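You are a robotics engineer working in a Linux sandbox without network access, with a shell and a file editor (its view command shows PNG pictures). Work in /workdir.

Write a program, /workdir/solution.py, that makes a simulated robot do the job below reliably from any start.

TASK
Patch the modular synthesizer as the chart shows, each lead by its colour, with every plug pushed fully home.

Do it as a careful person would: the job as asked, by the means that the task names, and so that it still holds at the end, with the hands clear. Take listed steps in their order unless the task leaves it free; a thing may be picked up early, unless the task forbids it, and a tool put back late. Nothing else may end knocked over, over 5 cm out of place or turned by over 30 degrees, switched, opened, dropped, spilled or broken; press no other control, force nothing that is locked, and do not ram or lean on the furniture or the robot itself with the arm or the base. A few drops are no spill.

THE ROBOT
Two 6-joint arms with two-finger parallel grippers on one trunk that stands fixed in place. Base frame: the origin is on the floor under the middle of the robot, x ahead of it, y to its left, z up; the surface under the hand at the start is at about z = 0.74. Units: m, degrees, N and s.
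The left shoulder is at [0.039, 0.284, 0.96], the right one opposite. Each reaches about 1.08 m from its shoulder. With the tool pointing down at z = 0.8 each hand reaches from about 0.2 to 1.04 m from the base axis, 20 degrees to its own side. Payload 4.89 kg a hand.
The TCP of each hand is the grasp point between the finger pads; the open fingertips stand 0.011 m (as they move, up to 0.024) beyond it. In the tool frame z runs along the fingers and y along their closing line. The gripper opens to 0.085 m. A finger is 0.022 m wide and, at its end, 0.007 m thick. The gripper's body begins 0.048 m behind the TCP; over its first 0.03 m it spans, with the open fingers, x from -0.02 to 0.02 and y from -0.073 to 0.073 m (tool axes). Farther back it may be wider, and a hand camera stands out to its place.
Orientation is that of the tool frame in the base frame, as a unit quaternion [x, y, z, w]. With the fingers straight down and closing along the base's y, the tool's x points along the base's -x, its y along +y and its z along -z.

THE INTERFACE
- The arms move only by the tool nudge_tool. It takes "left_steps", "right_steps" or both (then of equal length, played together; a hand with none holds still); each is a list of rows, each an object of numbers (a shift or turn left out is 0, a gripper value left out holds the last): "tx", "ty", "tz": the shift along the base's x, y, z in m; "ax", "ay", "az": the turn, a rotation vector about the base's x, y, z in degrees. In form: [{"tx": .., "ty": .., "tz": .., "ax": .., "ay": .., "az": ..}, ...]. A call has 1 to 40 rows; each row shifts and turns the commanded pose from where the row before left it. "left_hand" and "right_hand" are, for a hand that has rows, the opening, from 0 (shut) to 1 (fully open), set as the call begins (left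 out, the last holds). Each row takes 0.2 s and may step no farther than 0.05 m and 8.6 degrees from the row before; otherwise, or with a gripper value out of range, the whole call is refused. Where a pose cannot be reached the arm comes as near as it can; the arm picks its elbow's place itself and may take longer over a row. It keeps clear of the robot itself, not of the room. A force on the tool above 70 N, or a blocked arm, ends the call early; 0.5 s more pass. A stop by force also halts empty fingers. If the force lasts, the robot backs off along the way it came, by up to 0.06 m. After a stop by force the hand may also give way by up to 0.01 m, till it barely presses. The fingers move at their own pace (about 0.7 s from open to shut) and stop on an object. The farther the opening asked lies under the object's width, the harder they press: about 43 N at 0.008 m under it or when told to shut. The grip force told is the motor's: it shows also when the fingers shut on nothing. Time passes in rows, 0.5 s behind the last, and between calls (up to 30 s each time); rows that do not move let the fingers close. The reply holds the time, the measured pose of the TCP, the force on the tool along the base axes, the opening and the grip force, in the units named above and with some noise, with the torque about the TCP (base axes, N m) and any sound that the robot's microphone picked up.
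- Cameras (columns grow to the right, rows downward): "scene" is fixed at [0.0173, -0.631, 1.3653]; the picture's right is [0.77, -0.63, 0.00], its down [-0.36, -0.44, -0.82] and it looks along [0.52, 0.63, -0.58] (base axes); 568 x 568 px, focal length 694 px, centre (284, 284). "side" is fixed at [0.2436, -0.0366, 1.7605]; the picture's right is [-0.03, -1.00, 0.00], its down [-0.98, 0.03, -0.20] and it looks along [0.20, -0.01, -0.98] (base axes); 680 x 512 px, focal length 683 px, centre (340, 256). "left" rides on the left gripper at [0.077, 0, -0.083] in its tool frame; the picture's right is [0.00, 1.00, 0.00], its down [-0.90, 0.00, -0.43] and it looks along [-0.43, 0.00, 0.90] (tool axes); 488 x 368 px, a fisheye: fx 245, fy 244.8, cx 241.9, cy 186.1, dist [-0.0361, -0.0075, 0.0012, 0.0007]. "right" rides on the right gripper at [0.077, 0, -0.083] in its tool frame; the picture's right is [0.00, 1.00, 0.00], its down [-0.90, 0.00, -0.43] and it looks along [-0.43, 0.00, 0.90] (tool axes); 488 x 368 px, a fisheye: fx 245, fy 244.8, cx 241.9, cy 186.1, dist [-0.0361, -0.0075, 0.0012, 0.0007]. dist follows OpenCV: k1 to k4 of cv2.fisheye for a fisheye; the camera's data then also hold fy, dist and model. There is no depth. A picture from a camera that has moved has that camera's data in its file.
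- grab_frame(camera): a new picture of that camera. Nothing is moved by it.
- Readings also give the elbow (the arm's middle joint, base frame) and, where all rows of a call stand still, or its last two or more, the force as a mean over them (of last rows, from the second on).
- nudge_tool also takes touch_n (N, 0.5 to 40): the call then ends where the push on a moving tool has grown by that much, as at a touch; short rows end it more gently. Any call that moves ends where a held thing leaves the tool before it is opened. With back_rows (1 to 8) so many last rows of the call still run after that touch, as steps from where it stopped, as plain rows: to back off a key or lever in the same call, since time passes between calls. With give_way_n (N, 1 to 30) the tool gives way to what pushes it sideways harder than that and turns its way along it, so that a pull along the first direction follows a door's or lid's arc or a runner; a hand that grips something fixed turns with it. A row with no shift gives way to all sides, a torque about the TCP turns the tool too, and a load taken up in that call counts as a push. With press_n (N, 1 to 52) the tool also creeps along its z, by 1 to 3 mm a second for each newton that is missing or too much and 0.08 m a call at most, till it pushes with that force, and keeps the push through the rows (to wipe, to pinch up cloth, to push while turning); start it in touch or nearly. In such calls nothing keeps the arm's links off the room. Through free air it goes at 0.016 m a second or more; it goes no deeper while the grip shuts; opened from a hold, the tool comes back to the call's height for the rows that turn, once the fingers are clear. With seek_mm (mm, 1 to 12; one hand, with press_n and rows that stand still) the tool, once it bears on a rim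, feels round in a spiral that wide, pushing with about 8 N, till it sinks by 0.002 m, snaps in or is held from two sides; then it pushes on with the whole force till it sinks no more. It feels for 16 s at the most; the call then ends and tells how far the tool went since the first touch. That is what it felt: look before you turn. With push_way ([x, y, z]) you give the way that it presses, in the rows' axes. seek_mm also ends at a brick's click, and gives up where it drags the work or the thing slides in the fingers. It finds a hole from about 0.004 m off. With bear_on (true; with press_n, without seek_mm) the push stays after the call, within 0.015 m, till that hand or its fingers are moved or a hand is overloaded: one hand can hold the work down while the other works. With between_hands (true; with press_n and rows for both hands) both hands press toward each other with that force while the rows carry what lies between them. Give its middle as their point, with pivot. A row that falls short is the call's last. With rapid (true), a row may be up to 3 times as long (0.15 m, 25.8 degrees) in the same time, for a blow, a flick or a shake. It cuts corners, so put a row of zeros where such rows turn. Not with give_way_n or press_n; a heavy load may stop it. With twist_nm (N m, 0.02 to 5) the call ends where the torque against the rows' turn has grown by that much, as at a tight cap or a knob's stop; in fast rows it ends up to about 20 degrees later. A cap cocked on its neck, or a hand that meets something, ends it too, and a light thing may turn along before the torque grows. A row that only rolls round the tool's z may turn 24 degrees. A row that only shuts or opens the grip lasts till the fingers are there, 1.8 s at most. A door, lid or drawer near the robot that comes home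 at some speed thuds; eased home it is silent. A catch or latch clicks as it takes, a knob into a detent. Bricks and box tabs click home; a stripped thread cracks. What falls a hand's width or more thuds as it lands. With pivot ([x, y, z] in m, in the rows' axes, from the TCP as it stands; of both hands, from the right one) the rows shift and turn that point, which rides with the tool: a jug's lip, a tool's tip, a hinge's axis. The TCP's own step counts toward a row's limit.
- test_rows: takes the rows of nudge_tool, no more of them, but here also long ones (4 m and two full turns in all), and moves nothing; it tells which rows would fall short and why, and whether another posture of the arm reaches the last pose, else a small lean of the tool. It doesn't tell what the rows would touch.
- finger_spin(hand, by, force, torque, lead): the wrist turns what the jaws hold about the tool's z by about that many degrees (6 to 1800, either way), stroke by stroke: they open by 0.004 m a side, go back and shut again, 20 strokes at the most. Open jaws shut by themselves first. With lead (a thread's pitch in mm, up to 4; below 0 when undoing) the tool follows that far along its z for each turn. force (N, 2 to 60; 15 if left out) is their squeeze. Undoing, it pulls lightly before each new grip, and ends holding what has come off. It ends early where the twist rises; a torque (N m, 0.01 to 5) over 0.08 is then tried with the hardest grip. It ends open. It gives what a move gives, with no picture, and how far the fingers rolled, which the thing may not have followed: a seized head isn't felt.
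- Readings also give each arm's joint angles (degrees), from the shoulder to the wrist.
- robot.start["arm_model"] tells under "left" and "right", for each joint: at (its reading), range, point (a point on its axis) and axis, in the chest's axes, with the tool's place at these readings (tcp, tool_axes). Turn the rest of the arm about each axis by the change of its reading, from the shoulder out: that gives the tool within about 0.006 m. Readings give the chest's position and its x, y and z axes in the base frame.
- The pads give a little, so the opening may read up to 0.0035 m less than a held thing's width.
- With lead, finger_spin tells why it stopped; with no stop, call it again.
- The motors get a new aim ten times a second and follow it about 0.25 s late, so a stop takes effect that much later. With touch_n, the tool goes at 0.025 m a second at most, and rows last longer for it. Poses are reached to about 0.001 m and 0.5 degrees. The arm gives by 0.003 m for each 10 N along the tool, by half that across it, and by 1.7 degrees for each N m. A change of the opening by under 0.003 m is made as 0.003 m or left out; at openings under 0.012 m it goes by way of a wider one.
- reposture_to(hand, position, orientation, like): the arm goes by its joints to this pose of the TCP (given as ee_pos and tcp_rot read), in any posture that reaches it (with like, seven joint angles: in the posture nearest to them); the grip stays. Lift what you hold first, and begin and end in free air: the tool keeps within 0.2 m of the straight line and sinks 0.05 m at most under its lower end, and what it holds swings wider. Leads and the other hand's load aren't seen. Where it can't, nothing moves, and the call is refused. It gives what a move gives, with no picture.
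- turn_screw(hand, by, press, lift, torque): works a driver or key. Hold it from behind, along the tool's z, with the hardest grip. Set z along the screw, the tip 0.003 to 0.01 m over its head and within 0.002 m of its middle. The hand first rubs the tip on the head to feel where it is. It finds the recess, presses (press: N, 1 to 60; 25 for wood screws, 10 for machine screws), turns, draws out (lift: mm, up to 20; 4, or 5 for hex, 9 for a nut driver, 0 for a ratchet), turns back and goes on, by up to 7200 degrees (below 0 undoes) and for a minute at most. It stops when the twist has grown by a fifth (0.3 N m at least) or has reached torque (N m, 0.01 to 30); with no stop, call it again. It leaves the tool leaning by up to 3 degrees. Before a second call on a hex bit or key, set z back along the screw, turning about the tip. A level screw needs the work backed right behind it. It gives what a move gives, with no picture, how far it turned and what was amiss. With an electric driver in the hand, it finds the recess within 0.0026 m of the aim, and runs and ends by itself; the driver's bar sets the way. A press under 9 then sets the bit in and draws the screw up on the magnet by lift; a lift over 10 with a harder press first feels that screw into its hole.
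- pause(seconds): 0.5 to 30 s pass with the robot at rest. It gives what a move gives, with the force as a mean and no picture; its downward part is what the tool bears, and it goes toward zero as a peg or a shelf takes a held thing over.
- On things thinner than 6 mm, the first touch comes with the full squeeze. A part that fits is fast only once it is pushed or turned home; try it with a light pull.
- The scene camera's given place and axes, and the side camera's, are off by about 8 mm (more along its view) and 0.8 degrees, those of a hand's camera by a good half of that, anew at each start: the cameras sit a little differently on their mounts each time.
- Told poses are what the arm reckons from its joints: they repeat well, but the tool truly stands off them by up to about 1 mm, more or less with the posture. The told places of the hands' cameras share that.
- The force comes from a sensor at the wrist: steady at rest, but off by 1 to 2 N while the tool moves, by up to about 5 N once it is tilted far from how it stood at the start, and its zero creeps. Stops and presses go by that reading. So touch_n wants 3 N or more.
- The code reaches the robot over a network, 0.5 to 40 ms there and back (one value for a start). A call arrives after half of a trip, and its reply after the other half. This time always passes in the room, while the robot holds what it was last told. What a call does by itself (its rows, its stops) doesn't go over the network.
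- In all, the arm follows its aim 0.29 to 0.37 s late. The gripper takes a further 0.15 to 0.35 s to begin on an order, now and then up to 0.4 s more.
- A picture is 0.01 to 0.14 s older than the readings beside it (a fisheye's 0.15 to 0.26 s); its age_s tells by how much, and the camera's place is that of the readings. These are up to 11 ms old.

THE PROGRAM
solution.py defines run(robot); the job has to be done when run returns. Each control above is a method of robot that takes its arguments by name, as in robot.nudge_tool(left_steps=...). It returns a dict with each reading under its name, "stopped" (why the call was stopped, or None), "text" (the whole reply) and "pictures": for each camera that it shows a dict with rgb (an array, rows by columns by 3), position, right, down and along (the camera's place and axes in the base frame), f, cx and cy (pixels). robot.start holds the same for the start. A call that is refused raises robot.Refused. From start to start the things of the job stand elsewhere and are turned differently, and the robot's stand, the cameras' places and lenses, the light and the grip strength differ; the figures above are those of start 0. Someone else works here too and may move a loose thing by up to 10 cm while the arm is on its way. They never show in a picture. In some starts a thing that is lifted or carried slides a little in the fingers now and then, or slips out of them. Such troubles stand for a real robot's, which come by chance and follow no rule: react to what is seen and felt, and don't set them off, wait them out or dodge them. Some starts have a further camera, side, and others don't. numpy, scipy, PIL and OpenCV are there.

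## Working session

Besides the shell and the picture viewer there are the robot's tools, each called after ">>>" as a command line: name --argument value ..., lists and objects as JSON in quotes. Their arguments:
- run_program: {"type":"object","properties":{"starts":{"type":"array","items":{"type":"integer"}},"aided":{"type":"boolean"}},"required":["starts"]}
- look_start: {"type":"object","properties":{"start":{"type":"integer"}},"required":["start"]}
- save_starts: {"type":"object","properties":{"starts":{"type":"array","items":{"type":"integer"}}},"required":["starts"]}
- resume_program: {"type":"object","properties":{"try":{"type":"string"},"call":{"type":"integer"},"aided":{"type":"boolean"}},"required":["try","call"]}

Start 0 reads:
t: 0.0
left_ee_pos: [0.5177, 0.2136, 1.0726]
left_tcp_rot: [0.0, 1.0, 0.0, 0.0]
left_contact_force: [0.0, 0.0, 0.0]
left_moment: [0.0, 0.0, 0.0]
left_width: 0.0852
left_finger_force: 0.1
left_joint angles: [8.8, -0.2, 0.0, 100.6, 100.4, 90.0, 8.7]
left_elbow: [0.0571, 0.4132, 1.3851]
right_ee_pos: [0.576, -0.2871, 1.0576]
right_tcp_rot: [0.0, 1.0, 0.0, -0.001]
right_contact_force: [0.0, 0.0, 0.0]
right_moment: [0.0, 0.0, 0.0]
right_width: 0.0852
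right_finger_force: 0.1
right_joint angles: [-0.2, 4.5, 0.0, 97.9, 102.2, 90.0, -0.1]
right_elbow: [0.0931, -0.413, 1.3838]
chest position: [0.0002, 0.0001, 0.9598]
chest axes: [[1.0, 0.0004, 0.0], [-0.0004, 1.0, 0.0], [0.0, 0.0, 1.0]]
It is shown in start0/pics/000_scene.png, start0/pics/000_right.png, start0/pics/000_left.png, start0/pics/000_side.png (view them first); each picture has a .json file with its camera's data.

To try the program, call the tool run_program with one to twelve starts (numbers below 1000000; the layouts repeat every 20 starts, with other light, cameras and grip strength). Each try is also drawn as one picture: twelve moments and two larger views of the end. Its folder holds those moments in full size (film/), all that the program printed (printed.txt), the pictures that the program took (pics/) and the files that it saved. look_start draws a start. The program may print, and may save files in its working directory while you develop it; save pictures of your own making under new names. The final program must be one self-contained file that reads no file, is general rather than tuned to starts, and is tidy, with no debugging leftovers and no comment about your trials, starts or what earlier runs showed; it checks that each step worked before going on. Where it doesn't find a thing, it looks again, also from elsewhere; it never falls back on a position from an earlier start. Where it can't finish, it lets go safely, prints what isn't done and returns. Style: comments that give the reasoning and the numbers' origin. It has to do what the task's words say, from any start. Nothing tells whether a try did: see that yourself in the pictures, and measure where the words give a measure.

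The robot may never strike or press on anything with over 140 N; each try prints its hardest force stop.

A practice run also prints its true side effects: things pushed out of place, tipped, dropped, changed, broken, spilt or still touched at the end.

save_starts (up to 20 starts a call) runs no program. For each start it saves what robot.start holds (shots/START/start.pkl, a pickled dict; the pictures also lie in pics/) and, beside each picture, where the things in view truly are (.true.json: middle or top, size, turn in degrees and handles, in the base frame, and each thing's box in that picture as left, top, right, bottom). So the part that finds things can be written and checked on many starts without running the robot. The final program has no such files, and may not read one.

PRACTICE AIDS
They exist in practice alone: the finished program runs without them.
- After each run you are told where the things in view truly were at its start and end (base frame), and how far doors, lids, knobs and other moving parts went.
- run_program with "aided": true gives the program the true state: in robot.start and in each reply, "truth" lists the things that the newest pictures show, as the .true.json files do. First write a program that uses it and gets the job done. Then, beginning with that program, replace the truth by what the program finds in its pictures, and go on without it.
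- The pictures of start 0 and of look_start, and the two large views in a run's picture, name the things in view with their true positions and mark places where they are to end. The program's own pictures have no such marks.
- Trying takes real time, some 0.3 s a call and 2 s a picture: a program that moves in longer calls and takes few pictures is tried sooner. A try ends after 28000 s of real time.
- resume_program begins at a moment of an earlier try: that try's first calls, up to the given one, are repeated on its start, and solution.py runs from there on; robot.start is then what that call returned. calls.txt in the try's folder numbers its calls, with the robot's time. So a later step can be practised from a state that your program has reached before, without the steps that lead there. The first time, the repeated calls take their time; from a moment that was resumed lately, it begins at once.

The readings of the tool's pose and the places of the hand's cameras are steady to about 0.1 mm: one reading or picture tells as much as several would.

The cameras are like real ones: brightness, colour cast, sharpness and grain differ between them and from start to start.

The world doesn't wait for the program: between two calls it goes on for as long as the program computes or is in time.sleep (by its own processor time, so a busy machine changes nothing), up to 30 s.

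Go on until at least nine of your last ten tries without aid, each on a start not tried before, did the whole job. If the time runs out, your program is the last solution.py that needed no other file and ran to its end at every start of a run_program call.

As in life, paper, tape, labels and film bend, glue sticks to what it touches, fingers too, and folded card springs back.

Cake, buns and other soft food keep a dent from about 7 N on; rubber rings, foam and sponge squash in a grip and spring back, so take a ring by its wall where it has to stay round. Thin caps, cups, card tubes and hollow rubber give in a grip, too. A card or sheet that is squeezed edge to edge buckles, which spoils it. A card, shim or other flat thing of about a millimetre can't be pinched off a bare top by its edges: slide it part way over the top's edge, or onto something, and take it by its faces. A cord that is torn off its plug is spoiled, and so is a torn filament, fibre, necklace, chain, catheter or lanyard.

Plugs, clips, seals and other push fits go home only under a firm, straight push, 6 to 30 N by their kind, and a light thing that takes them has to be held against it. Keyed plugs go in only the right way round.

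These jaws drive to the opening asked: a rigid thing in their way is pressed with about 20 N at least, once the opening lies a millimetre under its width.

```bash
cd /workdir && ls -laR . | head -50 && for f in start0/pics/*.json; do echo $f; cat $f; echo; done; nproc; free -g; python3 -c "import cv2, scipy, numpy, PIL; print(cv2.__version__, scipy.__version__, numpy.__version__, PIL.__version__)"; python3 --version
```

```text
.:
total 16
drwxr-xr-x  4 agent agent 4096 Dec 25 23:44 .
drwxr-xr-x 22 root  root  4096 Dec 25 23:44 ..
drwxr-xr-x  2 agent agent 4096 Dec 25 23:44 pics
drwxr-xr-x  3 agent agent 4096 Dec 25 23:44 start0

./pics:
total 8
drwxr-xr-x 2 agent agent 4096 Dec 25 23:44 .
drwxr-xr-x 4 agent agent 4096 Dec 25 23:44 ..

./start0:
total 12
drwxr-xr-x 3 agent agent 4096 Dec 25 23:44 .
drwxr-xr-x 4 agent agent 4096 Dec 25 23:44 ..
drwxr-xr-x 2 agent agent 4096 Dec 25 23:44 pics

./start0/pics:
total 1540
drwxr-xr-x 2 agent agent   4096 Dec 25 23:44 .
drwxr-xr-x 3 agent agent   4096 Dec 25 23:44 ..
-rw-r--r-- 1 agent agent    273 Jan  1  1970 000_left.json
-rw-r--r-- 1 agent agent 276182 Jan  1  1970 000_left.png
-rw-r--r-- 1 agent agent    273 Jan  1  1970 000_right.json
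-rw-r--r-- 1 agent agent 314018 Jan  1  1970 000_right.png
-rw-r--r-- 1 agent agent    198 Jan  1  1970 000_scene.json
-rw-r--r-- 1 agent agent 531009 Jan  1  1970 000_scene.png
-rw-r--r-- 1 agent agent    200 Jan  1  1970 000_side.json
-rw-r--r-- 1 agent agent 424257 Jan  1  1970 000_side.png
start0/pics/000_left.json
{"position": [0.4407, 0.2137, 1.1553], "right": [0.0009, 1.0, 0.0002], "down": [0.9018, -0.0009, 0.4323], "along": [0.4323, -0.0002, -0.9018], "f": 245.0, "cx": 241.9, "cy": 186.1, "fy": 244.8, "dist": [-0.0361, -0.0075, 0.0012, 0.0007], "model": "fisheye", "age_s": 0.175}
start0/pics/000_right.json
{"position": [0.4996, -0.2869, 1.1396], "right": [0.0001, 1.0, -0.0001], "down": [0.903, -0.0001, 0.4296], "along": [0.4296, -0.0002, -0.903], "f": 245.0, "cx": 241.9, "cy": 186.1, "fy": 244.8, "dist": [-0.0361, -0.0075, 0.0012, 0.0007], "model": "fisheye", "age_s": 0.235}
start0/pics/000_scene.json
{"position": [0.0173, -0.631, 1.3653], "right": [0.7731, -0.6342, 0.0], "down": [-0.3647, -0.4446, -0.8181], "along": [0.5189, 0.6325, -0.5751], "f": 694.1, "cx": 284.0, "cy": 284.0, "age_s": 0.088}
start0/pics/000_side.json
{"position": [0.2436, -0.0366, 1.7605], "right": [-0.0288, -0.9996, 0.0], "down": [-0.9792, 0.0282, -0.2007], "along": [0.2006, -0.0058, -0.9796], "f": 683.3, "cx": 340.0, "cy": 256.0, "age_s": 0.066}
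2
               total        used        free      shared  buff/cache   available
Mem:               3           0           3           0           0           3
Swap:              0           0           0
4.12.0 1.16.1 2.3.5 12.3.0
Python 3.13.15
```

View /workdir/start0/pics/000_scene.png

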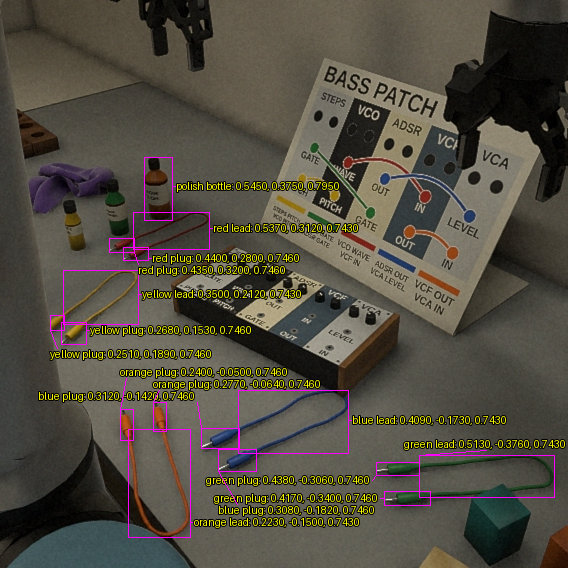

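View /workdir/start0/pics/000_right.png

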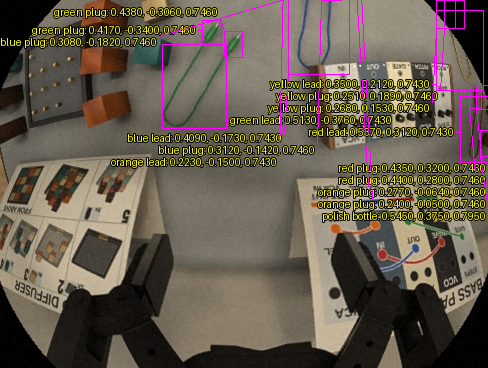

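View /workdir/start0/pics/000_left.png

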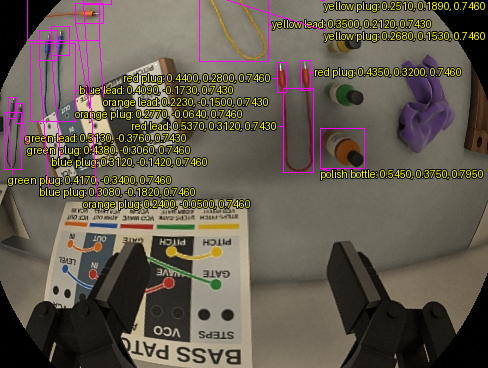

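View /workdir/start0/pics/000_side.png

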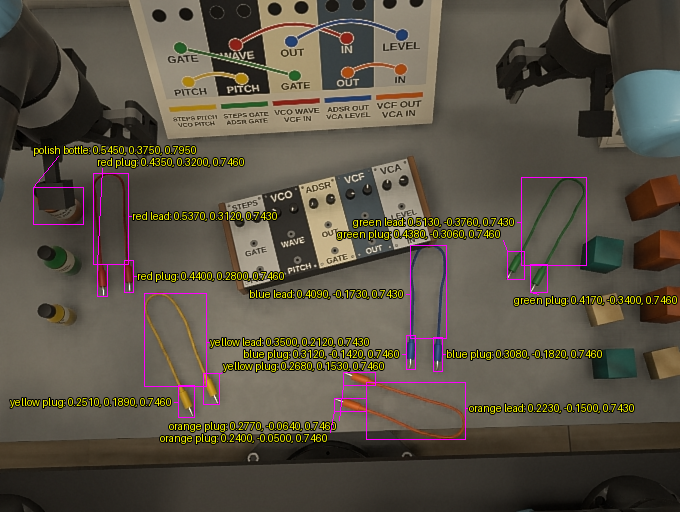

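>>> save_starts --starts '[0,1,2,3,4,5,6,7,8,9,10,11,12,13,14,15,16,17,18,19]'

```text
shots/0: start.pkl, pics/000_scene.true.json, pics/000_right.true.json, pics/000_left.true.json, pics/000_side.true.json
shots/1: start.pkl, pics/000_scene.true.json, pics/000_right.true.json, pics/000_left.true.json, pics/000_side.true.json
shots/2: start.pkl, pics/000_scene.true.json, pics/000_right.true.json, pics/000_left.true.json, pics/000_side.true.json
shots/3: start.pkl, pics/000_scene.true.json, pics/000_right.true.json, pics/000_left.true.json, pics/000_side.true.json
shots/4: start.pkl, pics/000_scene.true.json, pics/000_right.true.json, pics/000_left.true.json, pics/000_side.true.json
shots/5: start.pkl, pics/000_scene.true.json, pics/000_right.true.json, pics/000_left.true.json, pics/000_side.true.json
shots/6: start.pkl, pics/000_scene.true.json, pics/000_right.true.json, pics/000_left.true.json, pics/000_side.true.json
shots/7: start.pkl, pics/000_scene.true.json, pics/000_right.true.json, pics/000_left.true.json, pics/000_side.true.json
shots/8: start.pkl, pics/000_scene.true.json, pics/000_right.true.json, pics/000_left.true.json, pics/000_side.true.json
shots/9: start.pkl, pics/000_scene.true.json, pics/000_right.true.json, pics/000_left.true.json, pics/000_side.true.json
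shots/10: start.pkl, pics/000_scene.true.json, pics/000_right.true.json, pics/000_left.true.json, pics/000_side.true.json
shots/11: start.pkl, pics/000_scene.true.json, pics/000_right.true.json, pics/000_left.true.json, pics/000_side.true.json
shots/12: start.pkl, pics/000_scene.true.json, pics/000_right.true.json, pics/000_left.true.json, pics/000_side.true.json
shots/13: start.pkl, pics/000_scene.true.json, pics/000_right.true.json, pics/000_left.true.json, pics/000_side.true.json
shots/14: start.pkl, pics/000_scene.true.json, pics/000_right.true.json, pics/000_left.true.json, pics/000_side.true.json
shots/15: start.pkl, pics/000_scene.true.json, pics/000_right.true.json, pics/000_left.true.json, pics/000_side.true.json
shots/16: start.pkl, pics/000_scene.true.json, pics/000_right.true.json, pics/000_left.true.json, pics/000_side.true.json
shots/17: start.pkl, pics/000_scene.true.json, pics/000_right.true.json, pics/000_left.true.json, pics/000_side.true.json
shots/18: start.pkl, pics/000_scene.true.json, pics/000_right.true.json, pics/000_left.true.json, pics/000_side.true.json
shots/19: start.pkl, pics/000_scene.true.json, pics/000_right.true.json, pics/000_left.true.json, pics/000_side.true.json
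```

```bash
cd /workdir && ls -la shots/0 shots/0/pics; ls shots/*/pics | grep -c side.png; cat shots/0/pics/000_side.true.json; echo; python3 -c "
import pickle
d=pickle.load(open('shots/0/start.pkl','rb'))
for k,v in d.items():
    if k=='pictures':
        for c,p in v.items():
            print(c,{a:(b.shape if a=='rgb' else b) for a,b in p.items()})
    else: print(k,repr(v))
"
```

```text
shots/0:
total 3036
drwxr-xr-x  3 agent agent    4096 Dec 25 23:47 .
drwxr-xr-x 22 agent agent    4096 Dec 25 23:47 ..
drwxr-xr-x  2 agent agent    4096 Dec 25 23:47 pics
-rw-r--r--  1 agent agent 3095074 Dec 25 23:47 start.pkl

shots/0/pics:
total 1524
drwxr-xr-x 2 agent agent   4096 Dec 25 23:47 .
drwxr-xr-x 3 agent agent   4096 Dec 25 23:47 ..
-rw-r--r-- 1 agent agent    273 Jan  1  1970 000_left.json
-rw-r--r-- 1 agent agent 260137 Jan  1  1970 000_left.png
-rw-r--r-- 1 agent agent   2926 Jan  1  1970 000_left.true.json
-rw-r--r-- 1 agent agent    273 Jan  1  1970 000_right.json
-rw-r--r-- 1 agent agent 302616 Jan  1  1970 000_right.png
-rw-r--r-- 1 agent agent   2943 Jan  1  1970 000_right.true.json
-rw-r--r-- 1 agent agent    198 Jan  1  1970 000_scene.json
-rw-r--r-- 1 agent agent 534492 Jan  1  1970 000_scene.png
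-rw-r--r-- 1 agent agent   2958 Jan  1  1970 000_scene.true.json
-rw-r--r-- 1 agent agent    200 Jan  1  1970 000_side.json
-rw-r--r-- 1 agent agent 416026 Jan  1  1970 000_side.png
-rw-r--r-- 1 agent agent   2959 Jan  1  1970 000_side.true.json
20
{"time_s": 0.0, "things": [{"name": "yellow lead", "centre": [0.35, 0.212, 0.743], "corners": [[0.272, 0.199, 0.746], [0.289, 0.162, 0.746], [0.411, 0.229, 0.742], [0.397, 0.253, 0.742]], "top_z": 0.746, "box": [144, 293, 206, 386]}, {"name": "yellow plug", "centre": [0.251, 0.189, 0.746], "size": [0.012, 0.012, 0.049], "yaw": -66.0, "tilt": 90, "foot_top_z": [0.74, 0.752], "box": [178, 385, 194, 417]}, {"name": "yellow plug", "centre": [0.268, 0.153, 0.746], "size": [0.012, 0.012, 0.049], "yaw": -66.0, "tilt": 90, "foot_top_z": [0.74, 0.752], "box": [203, 373, 219, 404]}, {"name": "green lead", "centre": [0.513, -0.376, 0.743], "corners": [[0.437, -0.353, 0.746], [0.559, -0.425, 0.742], [0.574, -0.397, 0.742], [0.458, -0.319, 0.746]], "top_z": 0.746, "box": [521, 177, 586, 265]}, {"name": "green plug", "centre": [0.438, -0.306, 0.746], "size": [0.012, 0.012, 0.049], "yaw": -122.0, "tilt": 90, "foot_top_z": [0.74, 0.752], "box": [507, 251, 524, 279]}, {"name": "green plug", "centre": [0.417, -0.34, 0.746], "size": [0.012, 0.012, 0.049], "yaw": -122.0, "tilt": 90, "foot_top_z": [0.74, 0.752], "box": [530, 264, 547, 292]}, {"name": "red lead", "centre": [0.537, 0.312, 0.743], "corners": [[0.458, 0.323, 0.746], [0.463, 0.283, 0.746], [0.598, 0.301, 0.742], [0.598, 0.336, 0.742]], "top_z": 0.746, "box": [93, 173, 128, 264]}, {"name": "red plug", "centre": [0.435, 0.32, 0.746], "size": [0.012, 0.012, 0.049], "yaw": -83.0, "tilt": 90, "foot_top_z": [0.74, 0.752], "box": [97, 264, 107, 296]}, {"name": "red plug", "centre": [0.44, 0.28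, 0.746], "size": [0.012, 0.012, 0.049], "yaw": -83.0, "tilt": 90, "foot_top_z": [0.74, 0.752], "box": [124, 260, 133, 292]}, {"name": "blue lead", "centre": [0.409, -0.173, 0.743], "corners": [[0.331, -0.184, 0.746], [0.467, -0.197, 0.742], [0.471, -0.167, 0.742], [0.336, -0.145, 0.746]], "top_z": 0.746, "box": [410, 245, 446, 338]}, {"name": "blue plug", "centre": [0.312, -0.142, 0.746], "size": [0.012, 0.012, 0.049], "yaw": -96.0, "tilt": 90, "foot_top_z": [0.74, 0.752], "box": [406, 335, 415, 369]}, {"name": "blue plug", "centre": [0.308, -0.182, 0.746], "size": [0.012, 0.012, 0.049], "yaw": -96.0, "tilt": 90, "foot_top_z": [0.74, 0.752], "box": [433, 337, 442, 371]}, {"name": "orange lead", "centre": [0.223, -0.15, 0.743], "corners": [[0.19, -0.202, 0.742], [0.219, -0.213, 0.742], [0.269, -0.086, 0.746], [0.232, -0.072, 0.746]], "top_z": 0.746, "box": [366, 382, 465, 439]}, {"name": "orange plug", "centre": [0.277, -0.064, 0.746], "size": [0.012, 0.012, 0.049], "yaw": 159.0, "tilt": 90, "foot_top_z": [0.74, 0.752], "box": [343, 372, 375, 385]}, {"name": "orange plug", "centre": [0.24, -0.05, 0.746], "size": [0.012, 0.012, 0.049], "yaw": 159.0, "tilt": 90, "foot_top_z": [0.74, 0.752], "box": [334, 398, 366, 411]}, {"name": "polish bottle", "centre": [0.545, 0.375, 0.795], "size": [0.04, 0.04, 0.11], "yaw": -75.0, "tilt": 0, "foot_top_z": [0.74, 0.85], "box": [33, 187, 83, 224]}]}
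stopped None
text 't: 0.0\nleft_ee_pos: [0.5177, 0.2136, 1.0726]\nleft_tcp_rot: [0.0, 1.0, 0.0, 0.0]\nleft_contact_force: [0.0, 0.0, 0.0]\nleft_moment: [0.0, 0.0, 0.0]\nleft_width: 0.0852\nleft_finger_force: 0.1\nleft_joint angles: [8.8, -0.2, 0.0, 100.6, 100.4, 90.0, 8.7]\nleft_elbow: [0.0571, 0.4132, 1.3851]\nright_ee_pos: [0.576, -0.2871, 1.0576]\nright_tcp_rot: [0.0, 1.0, 0.0, -0.001]\nright_contact_force: [0.0, 0.0, 0.0]\nright_moment: [0.0, 0.0, 0.0]\nright_width: 0.0852\nright_finger_force: 0.1\nright_joint angles: [-0.2, 4.5, 0.0, 97.9, 102.2, 90.0, -0.1]\nright_elbow: [0.0931, -0.413, 1.3838]\nchest position: [0.0002, 0.0001, 0.9598]\nchest axes: [[1.0, 0.0004, 0.0], [-0.0004, 1.0, 0.0], [0.0, 0.0, 1.0]]'
t 0.0
left_ee_pos [0.5177, 0.2136, 1.0726]
left_tcp_rot [0.0, 1.0, 0.0, 0.0]
left_contact_force [0.0, 0.0, 0.0]
left_moment [0.0, 0.0, 0.0]
left_width 0.0852
left_finger_force 0.1
left_joint angles [8.8, -0.2, 0.0, 100.6, 100.4, 90.0, 8.7]
left_elbow [0.0571, 0.4132, 1.3851]
right_ee_pos [0.576, -0.2871, 1.0576]
right_tcp_rot [0.0, 1.0, 0.0, -0.001]
right_contact_force [0.0, 0.0, 0.0]
right_moment [0.0, 0.0, 0.0]
right_width 0.0852
right_finger_force 0.1
right_joint angles [-0.2, 4.5, 0.0, 97.9, 102.2, 90.0, -0.1]
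right_elbow [0.0931, -0.413, 1.3838]
chest position [0.0002, 0.0001, 0.9598]
chest axes [[1.0, 0.0004, 0.0], [-0.0004, 1.0, 0.0], [0.0, 0.0, 1.0]]
scene {'position': array([ 0.0173, -0.631 ,  1.3653]), 'right': array([ 0.7731, -0.6342,  0.    ]), 'down': array([-0.3647, -0.4446, -0.8181]), 'along': array([ 0.5189,  0.6325, -0.5751]), 'f': 694.1, 'cx': 284.0, 'cy': 284.0, 'age_s': 0.088, 'rgb': (568, 568, 3)}
right {'position': array([ 0.4996, -0.2869,  1.1396]), 'right': array([ 1.e-04,  1.e+00, -1.e-04]), 'down': array([ 9.030e-01, -1.000e-04,  4.296e-01]), 'along': array([ 4.296e-01, -2.000e-04, -9.030e-01]), 'f': 245.0, 'cx': 241.9, 'cy': 186.1, 'fy': 244.8, 'dist': array([-0.0361, -0.0075,  0.0012,  0.0007]), 'model': 'fisheye', 'age_s': 0.235, 'rgb': (368, 488, 3)}
left {'position': array([0.4407, 0.2137, 1.1553]), 'right': array([9.e-04, 1.e+00, 2.e-04]), 'down': array([ 9.018e-01, -9.000e-04,  4.323e-01]), 'along': array([ 4.323e-01, -2.000e-04, -9.018e-01]), 'f': 245.0, 'cx': 241.9, 'cy': 186.1, 'fy': 244.8, 'dist': array([-0.0361, -0.0075,  0.0012,  0.0007]), 'model': 'fisheye', 'age_s': 0.175, 'rgb': (368, 488, 3)}
side {'position': array([ 0.2436, -0.0366,  1.7605]), 'right': array([-0.0288, -0.9996,  0.    ]), 'down': array([-0.9792,  0.0282, -0.2007]), 'along': array([ 0.2006, -0.0058, -0.9796]), 'f': 683.3, 'cx': 340.0, 'cy': 256.0, 'age_s': 0.066, 'rgb': (512, 680, 3)}
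arm_model {'left': {'at': [8.82, -0.22, 0.0, 100.58, 100.39, 90.04, 8.75], 'range': [[-170.0, 170.0], [-95.0, 112.0], [0.0, 0.0], [2.0, 164.0], [-66.0, 273.0], [-170.0, 170.0], [-175.0, 175.0]], 'point': [[0.06, 0.42, 0.0], [0.0388, 0.2836, 0.0], [0.0388, 0.2836, 0.0], [0.0573, 0.4133, 0.425], [0.4384, 0.3542, 0.3545], [0.4189, 0.2287, 0.3545], [0.5178, 0.2134, 0.2545]], 'axis': [[0.0, 0.0, -1.0], [0.1533, 0.9882, 0.0], [0.0, 0.0, 0.0], [0.1533, 0.9882, 0.0], [-0.1533, -0.9882, 0.0], [0.9882, -0.1533, 0.0004], [-0.0005, -0.0007, 1.0]], 'slides': [False, False, False, False, False, False, False], 'tcp': [0.5178, 0.2135, 0.1125], 'tool_axes': [[-1.0, 0.0012, -0.0005], [0.0012, 1.0, 0.0007], [0.0005, 0.0007, -1.0]]}, 'right': {'at': [-0.17, 4.47, 0.0, 97.88, 102.22, 89.95, -0.13], 'range': [[-170.0, 170.0], [-95.0, 112.0], [0.0, 0.0], [2.0, 164.0], [-66.0, 273.0], [-170.0, 170.0], [-175.0, 175.0]], 'point': [[0.06, -0.42, 0.0], [0.0604, -0.282, 0.0], [0.0604, -0.282, 0.0], [0.0932, -0.4131, 0.4237], [0.4761, -0.4143, 0.3399], [0.4765, -0.2873, 0.3399], [0.5762, -0.2875, 0.2397]], 'axis': [[0.0, 0.0, 1.0], [0.003, 1.0, 0.0], [0.0, 0.0, 0.0], [0.003, 1.0, 0.0], [-0.003, -1.0, 0.0], [-1.0, 0.003, 0.0022], [-0.0022, 0.0009, -1.0]], 'slides': [False, False, False, False, False, False, False], 'tcp': [0.5759, -0.2874, 0.0976], 'tool_axes': [[-1.0, 0.0008, 0.0022], [0.0008, 1.0, 0.0009], [-0.0022, 0.0009, -1.0]]}}
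```

```bash
cd /workdir && mkdir -p v && ls shots/*/pics/*side.png | wc -l; python3 -c "
import cv2, numpy as np, os
for k in range(5):
    ims=[cv2.imread(f'shots/{s}/pics/000_scene.png') for s in range(4*k,4*k+4)]
    ims=[cv2.resize(i,(852,852),interpolation=cv2.INTER_CUBIC) for i in ims]
    cv2.imwrite(f'v/scene{k}.png',np.vstack([np.hstack(ims[:2]),np.hstack(ims[2:])]))
for s in range(20): print(s,[f for f in os.listdir(f'shots/{s}/pics') if f.endswith('png')])
"
```

```text
20
0 ['000_scene.png', '000_left.png', '000_right.png', '000_side.png']
1 ['000_scene.png', '000_left.png', '000_right.png', '000_side.png']
2 ['000_scene.png', '000_left.png', '000_right.png', '000_side.png']
3 ['000_scene.png', '000_left.png', '000_right.png', '000_side.png']
4 ['000_scene.png', '000_left.png', '000_right.png', '000_side.png']
5 ['000_scene.png', '000_left.png', '000_right.png', '000_side.png']
6 ['000_scene.png', '000_left.png', '000_right.png', '000_side.png']
7 ['000_scene.png', '000_left.png', '000_right.png', '000_side.png']
8 ['000_scene.png', '000_left.png', '000_right.png', '000_side.png']
9 ['000_scene.png', '000_left.png', '000_right.png', '000_side.png']
10 ['000_scene.png', '000_left.png', '000_right.png', '000_side.png']
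11 ['000_scene.png', '000_left.png', '000_right.png', '000_side.png']
12 ['000_scene.png', '000_left.png', '000_right.png', '000_side.png']
13 ['000_scene.png', '000_left.png', '000_right.png', '000_side.png']
14 ['000_scene.png', '000_left.png', '000_right.png', '000_side.png']
15 ['000_scene.png', '000_left.png', '000_right.png', '000_side.png']
16 ['000_scene.png', '000_left.png', '000_right.png', '000_side.png']
17 ['000_scene.png', '000_left.png', '000_right.png', '000_side.png']
18 ['000_scene.png', '000_left.png', '000_right.png', '000_side.png']
19 ['000_scene.png', '000_left.png', '000_right.png', '000_side.png']
```

View /workdir/v/scene0.png

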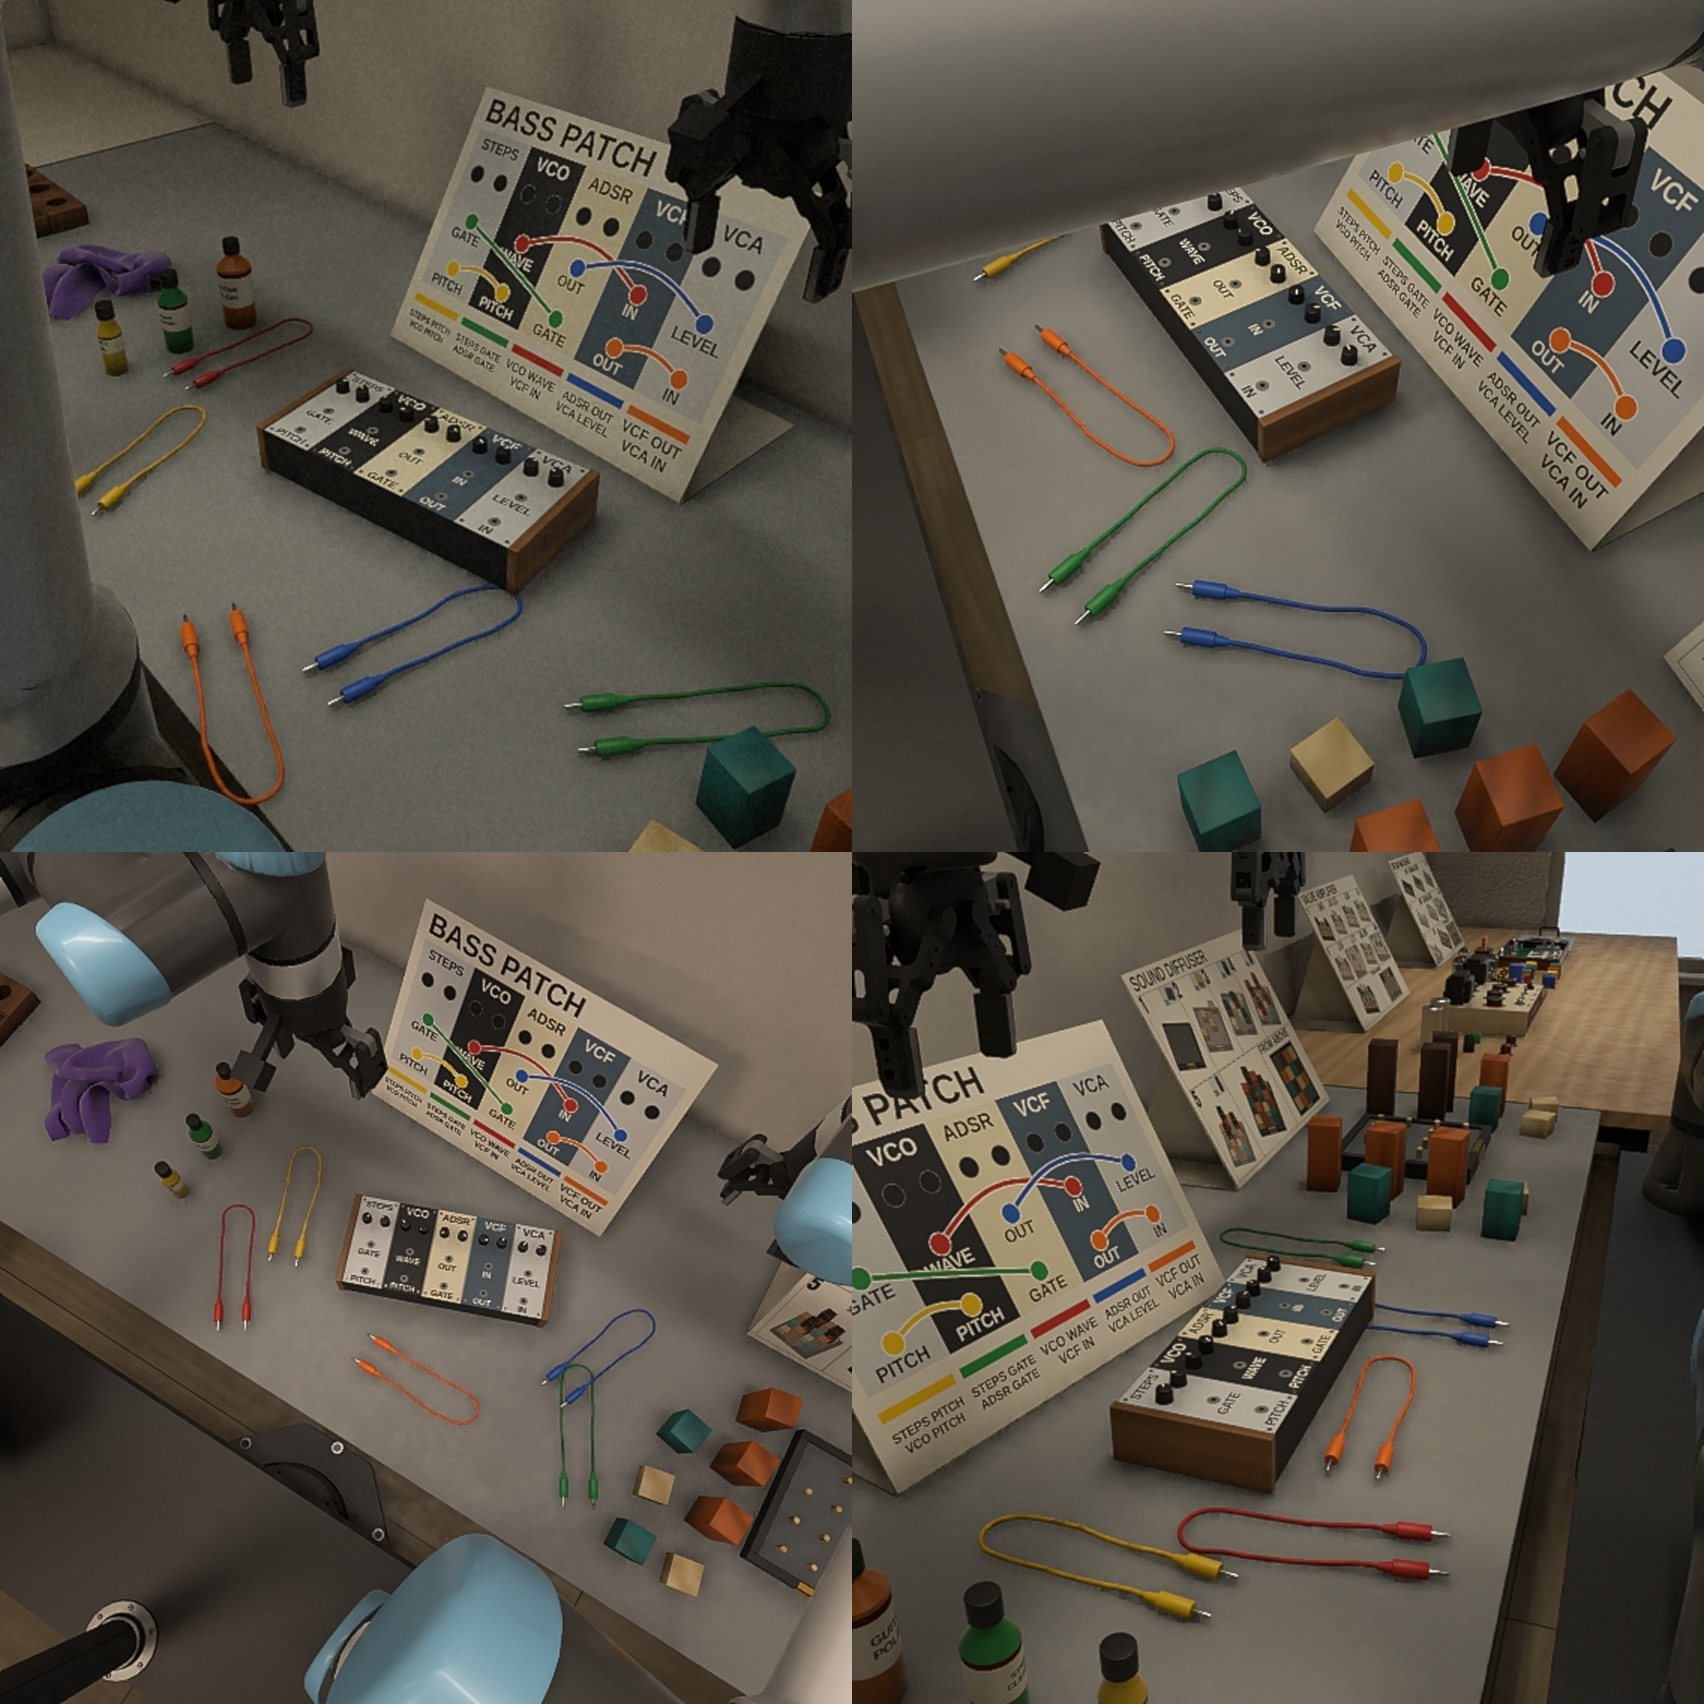

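```bash
cd /workdir && python3 -c "
import cv2, numpy as np, os, json
for k in range(4):
    ims=[cv2.imread(f'shots/{s}/pics/000_side.png') for s in range(6*k,min(20,6*k+6))]
    print([i.shape for i in ims])
    ims=[cv2.resize(i,(680,512),interpolation=cv2.INTER_CUBIC) for i in ims]
    for j,i in enumerate(ims): cv2.putText(i,str(6*k+j),(5,25),0,0.8,(0,255,255),2)
    while len(ims)<6: ims.append(ims[0]*0)
    cv2.imwrite(f'v/side{k}.png',np.vstack([np.hstack(ims[:2]),np.hstack(ims[2:4]),np.hstack(ims[4:])]))
for s in range(20):
    print(s, open(f'shots/{s}/pics/000_side.json').read())
for s in range(20):
    print(s, open(f'shots/{s}/pics/000_left.json').read()[130:])
"
```

```text
[(512, 680, 3), (512, 680, 3), (512, 680, 3), (512, 680, 3), (512, 680, 3), (512, 680, 3)]
[(512, 680, 3), (512, 680, 3), (512, 680, 3), (512, 680, 3), (512, 680, 3), (512, 680, 3)]
[(512, 680, 3), (512, 680, 3), (512, 680, 3), (512, 680, 3), (512, 680, 3), (512, 680, 3)]
[(512, 680, 3), (512, 680, 3)]
0 {"position": [0.2436, -0.0366, 1.7605], "right": [-0.0288, -0.9996, 0.0], "down": [-0.9792, 0.0282, -0.2007], "along": [0.2006, -0.0058, -0.9796], "f": 683.3, "cx": 340.0, "cy": 256.0, "age_s": 0.066}
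1 {"position": [0.1093, 0.6878, 1.463], "right": [-0.7871, -0.6168, 0.0], "down": [-0.4482, 0.572, -0.6869], "along": [0.4237, -0.5407, -0.7267], "f": 703.4, "cx": 340.0, "cy": 256.0, "age_s": 0.026}
2 {"position": [0.327, 0.5094, 1.4971], "right": [-0.9541, -0.2993, 0.0], "down": [-0.2444, 0.7788, -0.5777], "along": [0.1729, -0.5512, -0.8163], "f": 703.4, "cx": 340.0, "cy": 256.0, "age_s": 0.074}
3 {"position": [0.0446, -0.6485, 1.2371], "right": [0.8834, -0.4686, 0.0], "down": [-0.2078, -0.3917, -0.8963], "along": [0.42, 0.7918, -0.4434], "f": 626.3, "cx": 340.0, "cy": 256.0, "age_s": 0.015}
4 {"position": [0.0573, 0.6843, 1.1282], "right": [-0.8578, -0.5141, 0.0], "down": [-0.1601, 0.2672, -0.9503], "along": [0.4885, -0.8151, -0.3115], "f": 660.7, "cx": 340.0, "cy": 256.0, "age_s": 0.046}
5 {"position": [0.6448, -0.7076, 1.2659], "right": [0.9018, 0.4322, 0.0], "down": [0.2174, -0.4535, -0.8643], "along": [-0.3736, 0.7794, -0.5029], "f": 604.6, "cx": 340.0, "cy": 256.0, "age_s": 0.125}
6 {"position": [0.0334, 0.6118, 1.3712], "right": [-0.7825, -0.6227, 0.0], "down": [-0.3668, 0.4609, -0.8081], "along": [0.5032, -0.6323, -0.5891], "f": 651.1, "cx": 340.0, "cy": 256.0, "age_s": 0.04}
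7 {"position": [0.1783, 0.0033, 1.6954], "right": [-0.2203, -0.9754, 0.0], "down": [-0.9144, 0.2065, -0.3481], "along": [0.3395, -0.0767, -0.9375], "f": 678.9, "cx": 340.0, "cy": 256.0, "age_s": 0.047}
8 {"position": [0.3219, -0.6092, 1.4412], "right": [0.9312, -0.3645, 0.0], "down": [-0.2692, -0.6877, -0.6743], "along": [0.2458, 0.6279, -0.7385], "f": 703.4, "cx": 340.0, "cy": 256.0, "age_s": 0.033}
9 {"position": [0.1201, 0.7853, 1.0801], "right": [-0.8697, -0.4936, 0.0], "down": [-0.1341, 0.2363, -0.9624], "along": [0.475, -0.837, -0.2717], "f": 627.3, "cx": 340.0, "cy": 256.0, "age_s": 0.086}
10 {"position": [0.3845, 0.585, 1.4563], "right": [-0.9828, -0.1847, 0.0], "down": [-0.1394, 0.742, -0.6558], "along": [0.1211, -0.6445, -0.755], "f": 703.4, "cx": 340.0, "cy": 256.0, "age_s": 0.082}
11 {"position": [0.2228, -0.5675, 1.3461], "right": [0.9042, -0.4271, 0.0], "down": [-0.2476, -0.5242, -0.8148], "along": [0.348, 0.7368, -0.5797], "f": 602.5, "cx": 340.0, "cy": 256.0, "age_s": 0.096}
12 {"position": [-0.4685, -0.9791, 1.8357], "right": [0.733, -0.6802, 0.0], "down": [-0.4253, -0.4584, -0.7804], "along": [0.5308, 0.5721, -0.6253], "f": 703.4, "cx": 340.0, "cy": 256.0, "age_s": 0.033}
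13 {"position": [0.0902, -0.5375, 1.4053], "right": [0.8686, -0.4956, 0.0], "down": [-0.3343, -0.5859, -0.7382], "along": [0.3658, 0.6412, -0.6746], "f": 703.4, "cx": 340.0, "cy": 256.0, "age_s": 0.026}
14 {"position": [0.3397, 0.1111, 1.7407], "right": [-0.6736, -0.7391, 0.0], "down": [-0.7205, 0.6567, -0.2226], "along": [0.1645, -0.1499, -0.9749], "f": 478.1, "cx": 340.0, "cy": 256.0, "age_s": 0.135}
15 {"position": [0.1048, -0.5252, 1.1866], "right": [0.8342, -0.5514, 0.0], "down": [-0.2403, -0.3635, -0.9001], "along": [0.4964, 0.7509, -0.4357], "f": 638.1, "cx": 340.0, "cy": 256.0, "age_s": 0.102}
16 {"position": [0.1439, 0.6797, 1.3427], "right": [-0.8954, -0.4452, 0.0], "down": [-0.252, 0.5069, -0.8243], "along": [0.367, -0.7381, -0.5661], "f": 566.7, "cx": 340.0, "cy": 256.0, "age_s": 0.091}
17 {"position": [0.3584, -0.045, 1.7898], "right": [0.0, 1.0, 0.0052], "down": [0.9993, -0.0002, 0.0361], "along": [0.0361, 0.0052, -0.9993], "f": 703.4, "cx": 340.0, "cy": 256.0, "age_s": 0.043}
18 {"position": [0.096, 0.031, 1.7378], "right": [0.0883, -0.9961, 0.0], "down": [-0.9211, -0.0817, -0.3807], "along": [0.3793, 0.0336, -0.9247], "f": 703.4, "cx": 340.0, "cy": 256.0, "age_s": 0.079}
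19 {"position": [0.3496, 0.8579, 1.1574], "right": [-0.9984, -0.0562, 0.0], "down": [-0.022, 0.3902, -0.9205], "along": [0.0517, -0.919, -0.3908], "f": 665.7, "cx": 340.0, "cy": 256.0, "age_s": 0.037}
0 2, -0.9018], "f": 245.0, "cx": 241.9, "cy": 186.1, "fy": 244.8, "dist": [-0.0361, -0.0075, 0.0012, 0.0007], "model": "fisheye", "age_s": 0.175}
1 -0.9028], "f": 245.0, "cx": 241.9, "cy": 186.1, "fy": 244.8, "dist": [-0.0361, -0.0075, 0.0012, 0.0007], "model": "fisheye", "age_s": 0.18}
2 0.9034], "f": 245.0, "cx": 241.9, "cy": 186.1, "fy": 244.8, "dist": [-0.0361, -0.0075, 0.0012, 0.0007], "model": "fisheye", "age_s": 0.256}
3 -0.9022], "f": 245.0, "cx": 241.9, "cy": 186.1, "fy": 244.8, "dist": [-0.0361, -0.0075, 0.0012, 0.0007], "model": "fisheye", "age_s": 0.162}
4 7, -0.9031], "f": 245.0, "cx": 241.9, "cy": 186.1, "fy": 244.8, "dist": [-0.0361, -0.0075, 0.0012, 0.0007], "model": "fisheye", "age_s": 0.183}
5 0.903], "f": 245.0, "cx": 241.9, "cy": 186.1, "fy": 244.8, "dist": [-0.0361, -0.0075, 0.0012, 0.0007], "model": "fisheye", "age_s": 0.208}
6 , -0.9029], "f": 245.0, "cx": 241.9, "cy": 186.1, "fy": 244.8, "dist": [-0.0361, -0.0075, 0.0012, 0.0007], "model": "fisheye", "age_s": 0.215}
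7 1, -0.9027], "f": 245.0, "cx": 241.9, "cy": 186.1, "fy": 244.8, "dist": [-0.0361, -0.0075, 0.0012, 0.0007], "model": "fisheye", "age_s": 0.244}
8 13, -0.9035], "f": 245.0, "cx": 241.9, "cy": 186.1, "fy": 244.8, "dist": [-0.0361, -0.0075, 0.0012, 0.0007], "model": "fisheye", "age_s": 0.209}
9 4, -0.9023], "f": 245.0, "cx": 241.9, "cy": 186.1, "fy": 244.8, "dist": [-0.0361, -0.0075, 0.0012, 0.0007], "model": "fisheye", "age_s": 0.173}
10 , -0.9022], "f": 245.0, "cx": 241.9, "cy": 186.1, "fy": 244.8, "dist": [-0.0361, -0.0075, 0.0012, 0.0007], "model": "fisheye", "age_s": 0.21}
11  -0.903], "f": 245.0, "cx": 241.9, "cy": 186.1, "fy": 244.8, "dist": [-0.0361, -0.0075, 0.0012, 0.0007], "model": "fisheye", "age_s": 0.242}
12 9, -0.9024], "f": 245.0, "cx": 241.9, "cy": 186.1, "fy": 244.8, "dist": [-0.0361, -0.0075, 0.0012, 0.0007], "model": "fisheye", "age_s": 0.203}
13 , -0.9024], "f": 245.0, "cx": 241.9, "cy": 186.1, "fy": 244.8, "dist": [-0.0361, -0.0075, 0.0012, 0.0007], "model": "fisheye", "age_s": 0.184}
14 , -0.9027], "f": 245.0, "cx": 241.9, "cy": 186.1, "fy": 244.8, "dist": [-0.0361, -0.0075, 0.0012, 0.0007], "model": "fisheye", "age_s": 0.194}
15 11, -0.9029], "f": 245.0, "cx": 241.9, "cy": 186.1, "fy": 244.8, "dist": [-0.0361, -0.0075, 0.0012, 0.0007], "model": "fisheye", "age_s": 0.187}
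16 -0.9033], "f": 245.0, "cx": 241.9, "cy": 186.1, "fy": 244.8, "dist": [-0.0361, -0.0075, 0.0012, 0.0007], "model": "fisheye", "age_s": 0.192}
17 5, -0.9027], "f": 245.0, "cx": 241.9, "cy": 186.1, "fy": 244.8, "dist": [-0.0361, -0.0075, 0.0012, 0.0007], "model": "fisheye", "age_s": 0.183}
18 07, -0.9025], "f": 245.0, "cx": 241.9, "cy": 186.1, "fy": 244.8, "dist": [-0.0361, -0.0075, 0.0012, 0.0007], "model": "fisheye", "age_s": 0.225}
19 , -0.9028], "f": 245.0, "cx": 241.9, "cy": 186.1, "fy": 244.8, "dist": [-0.0361, -0.0075, 0.0012, 0.0007], "model": "fisheye", "age_s": 0.161}
```

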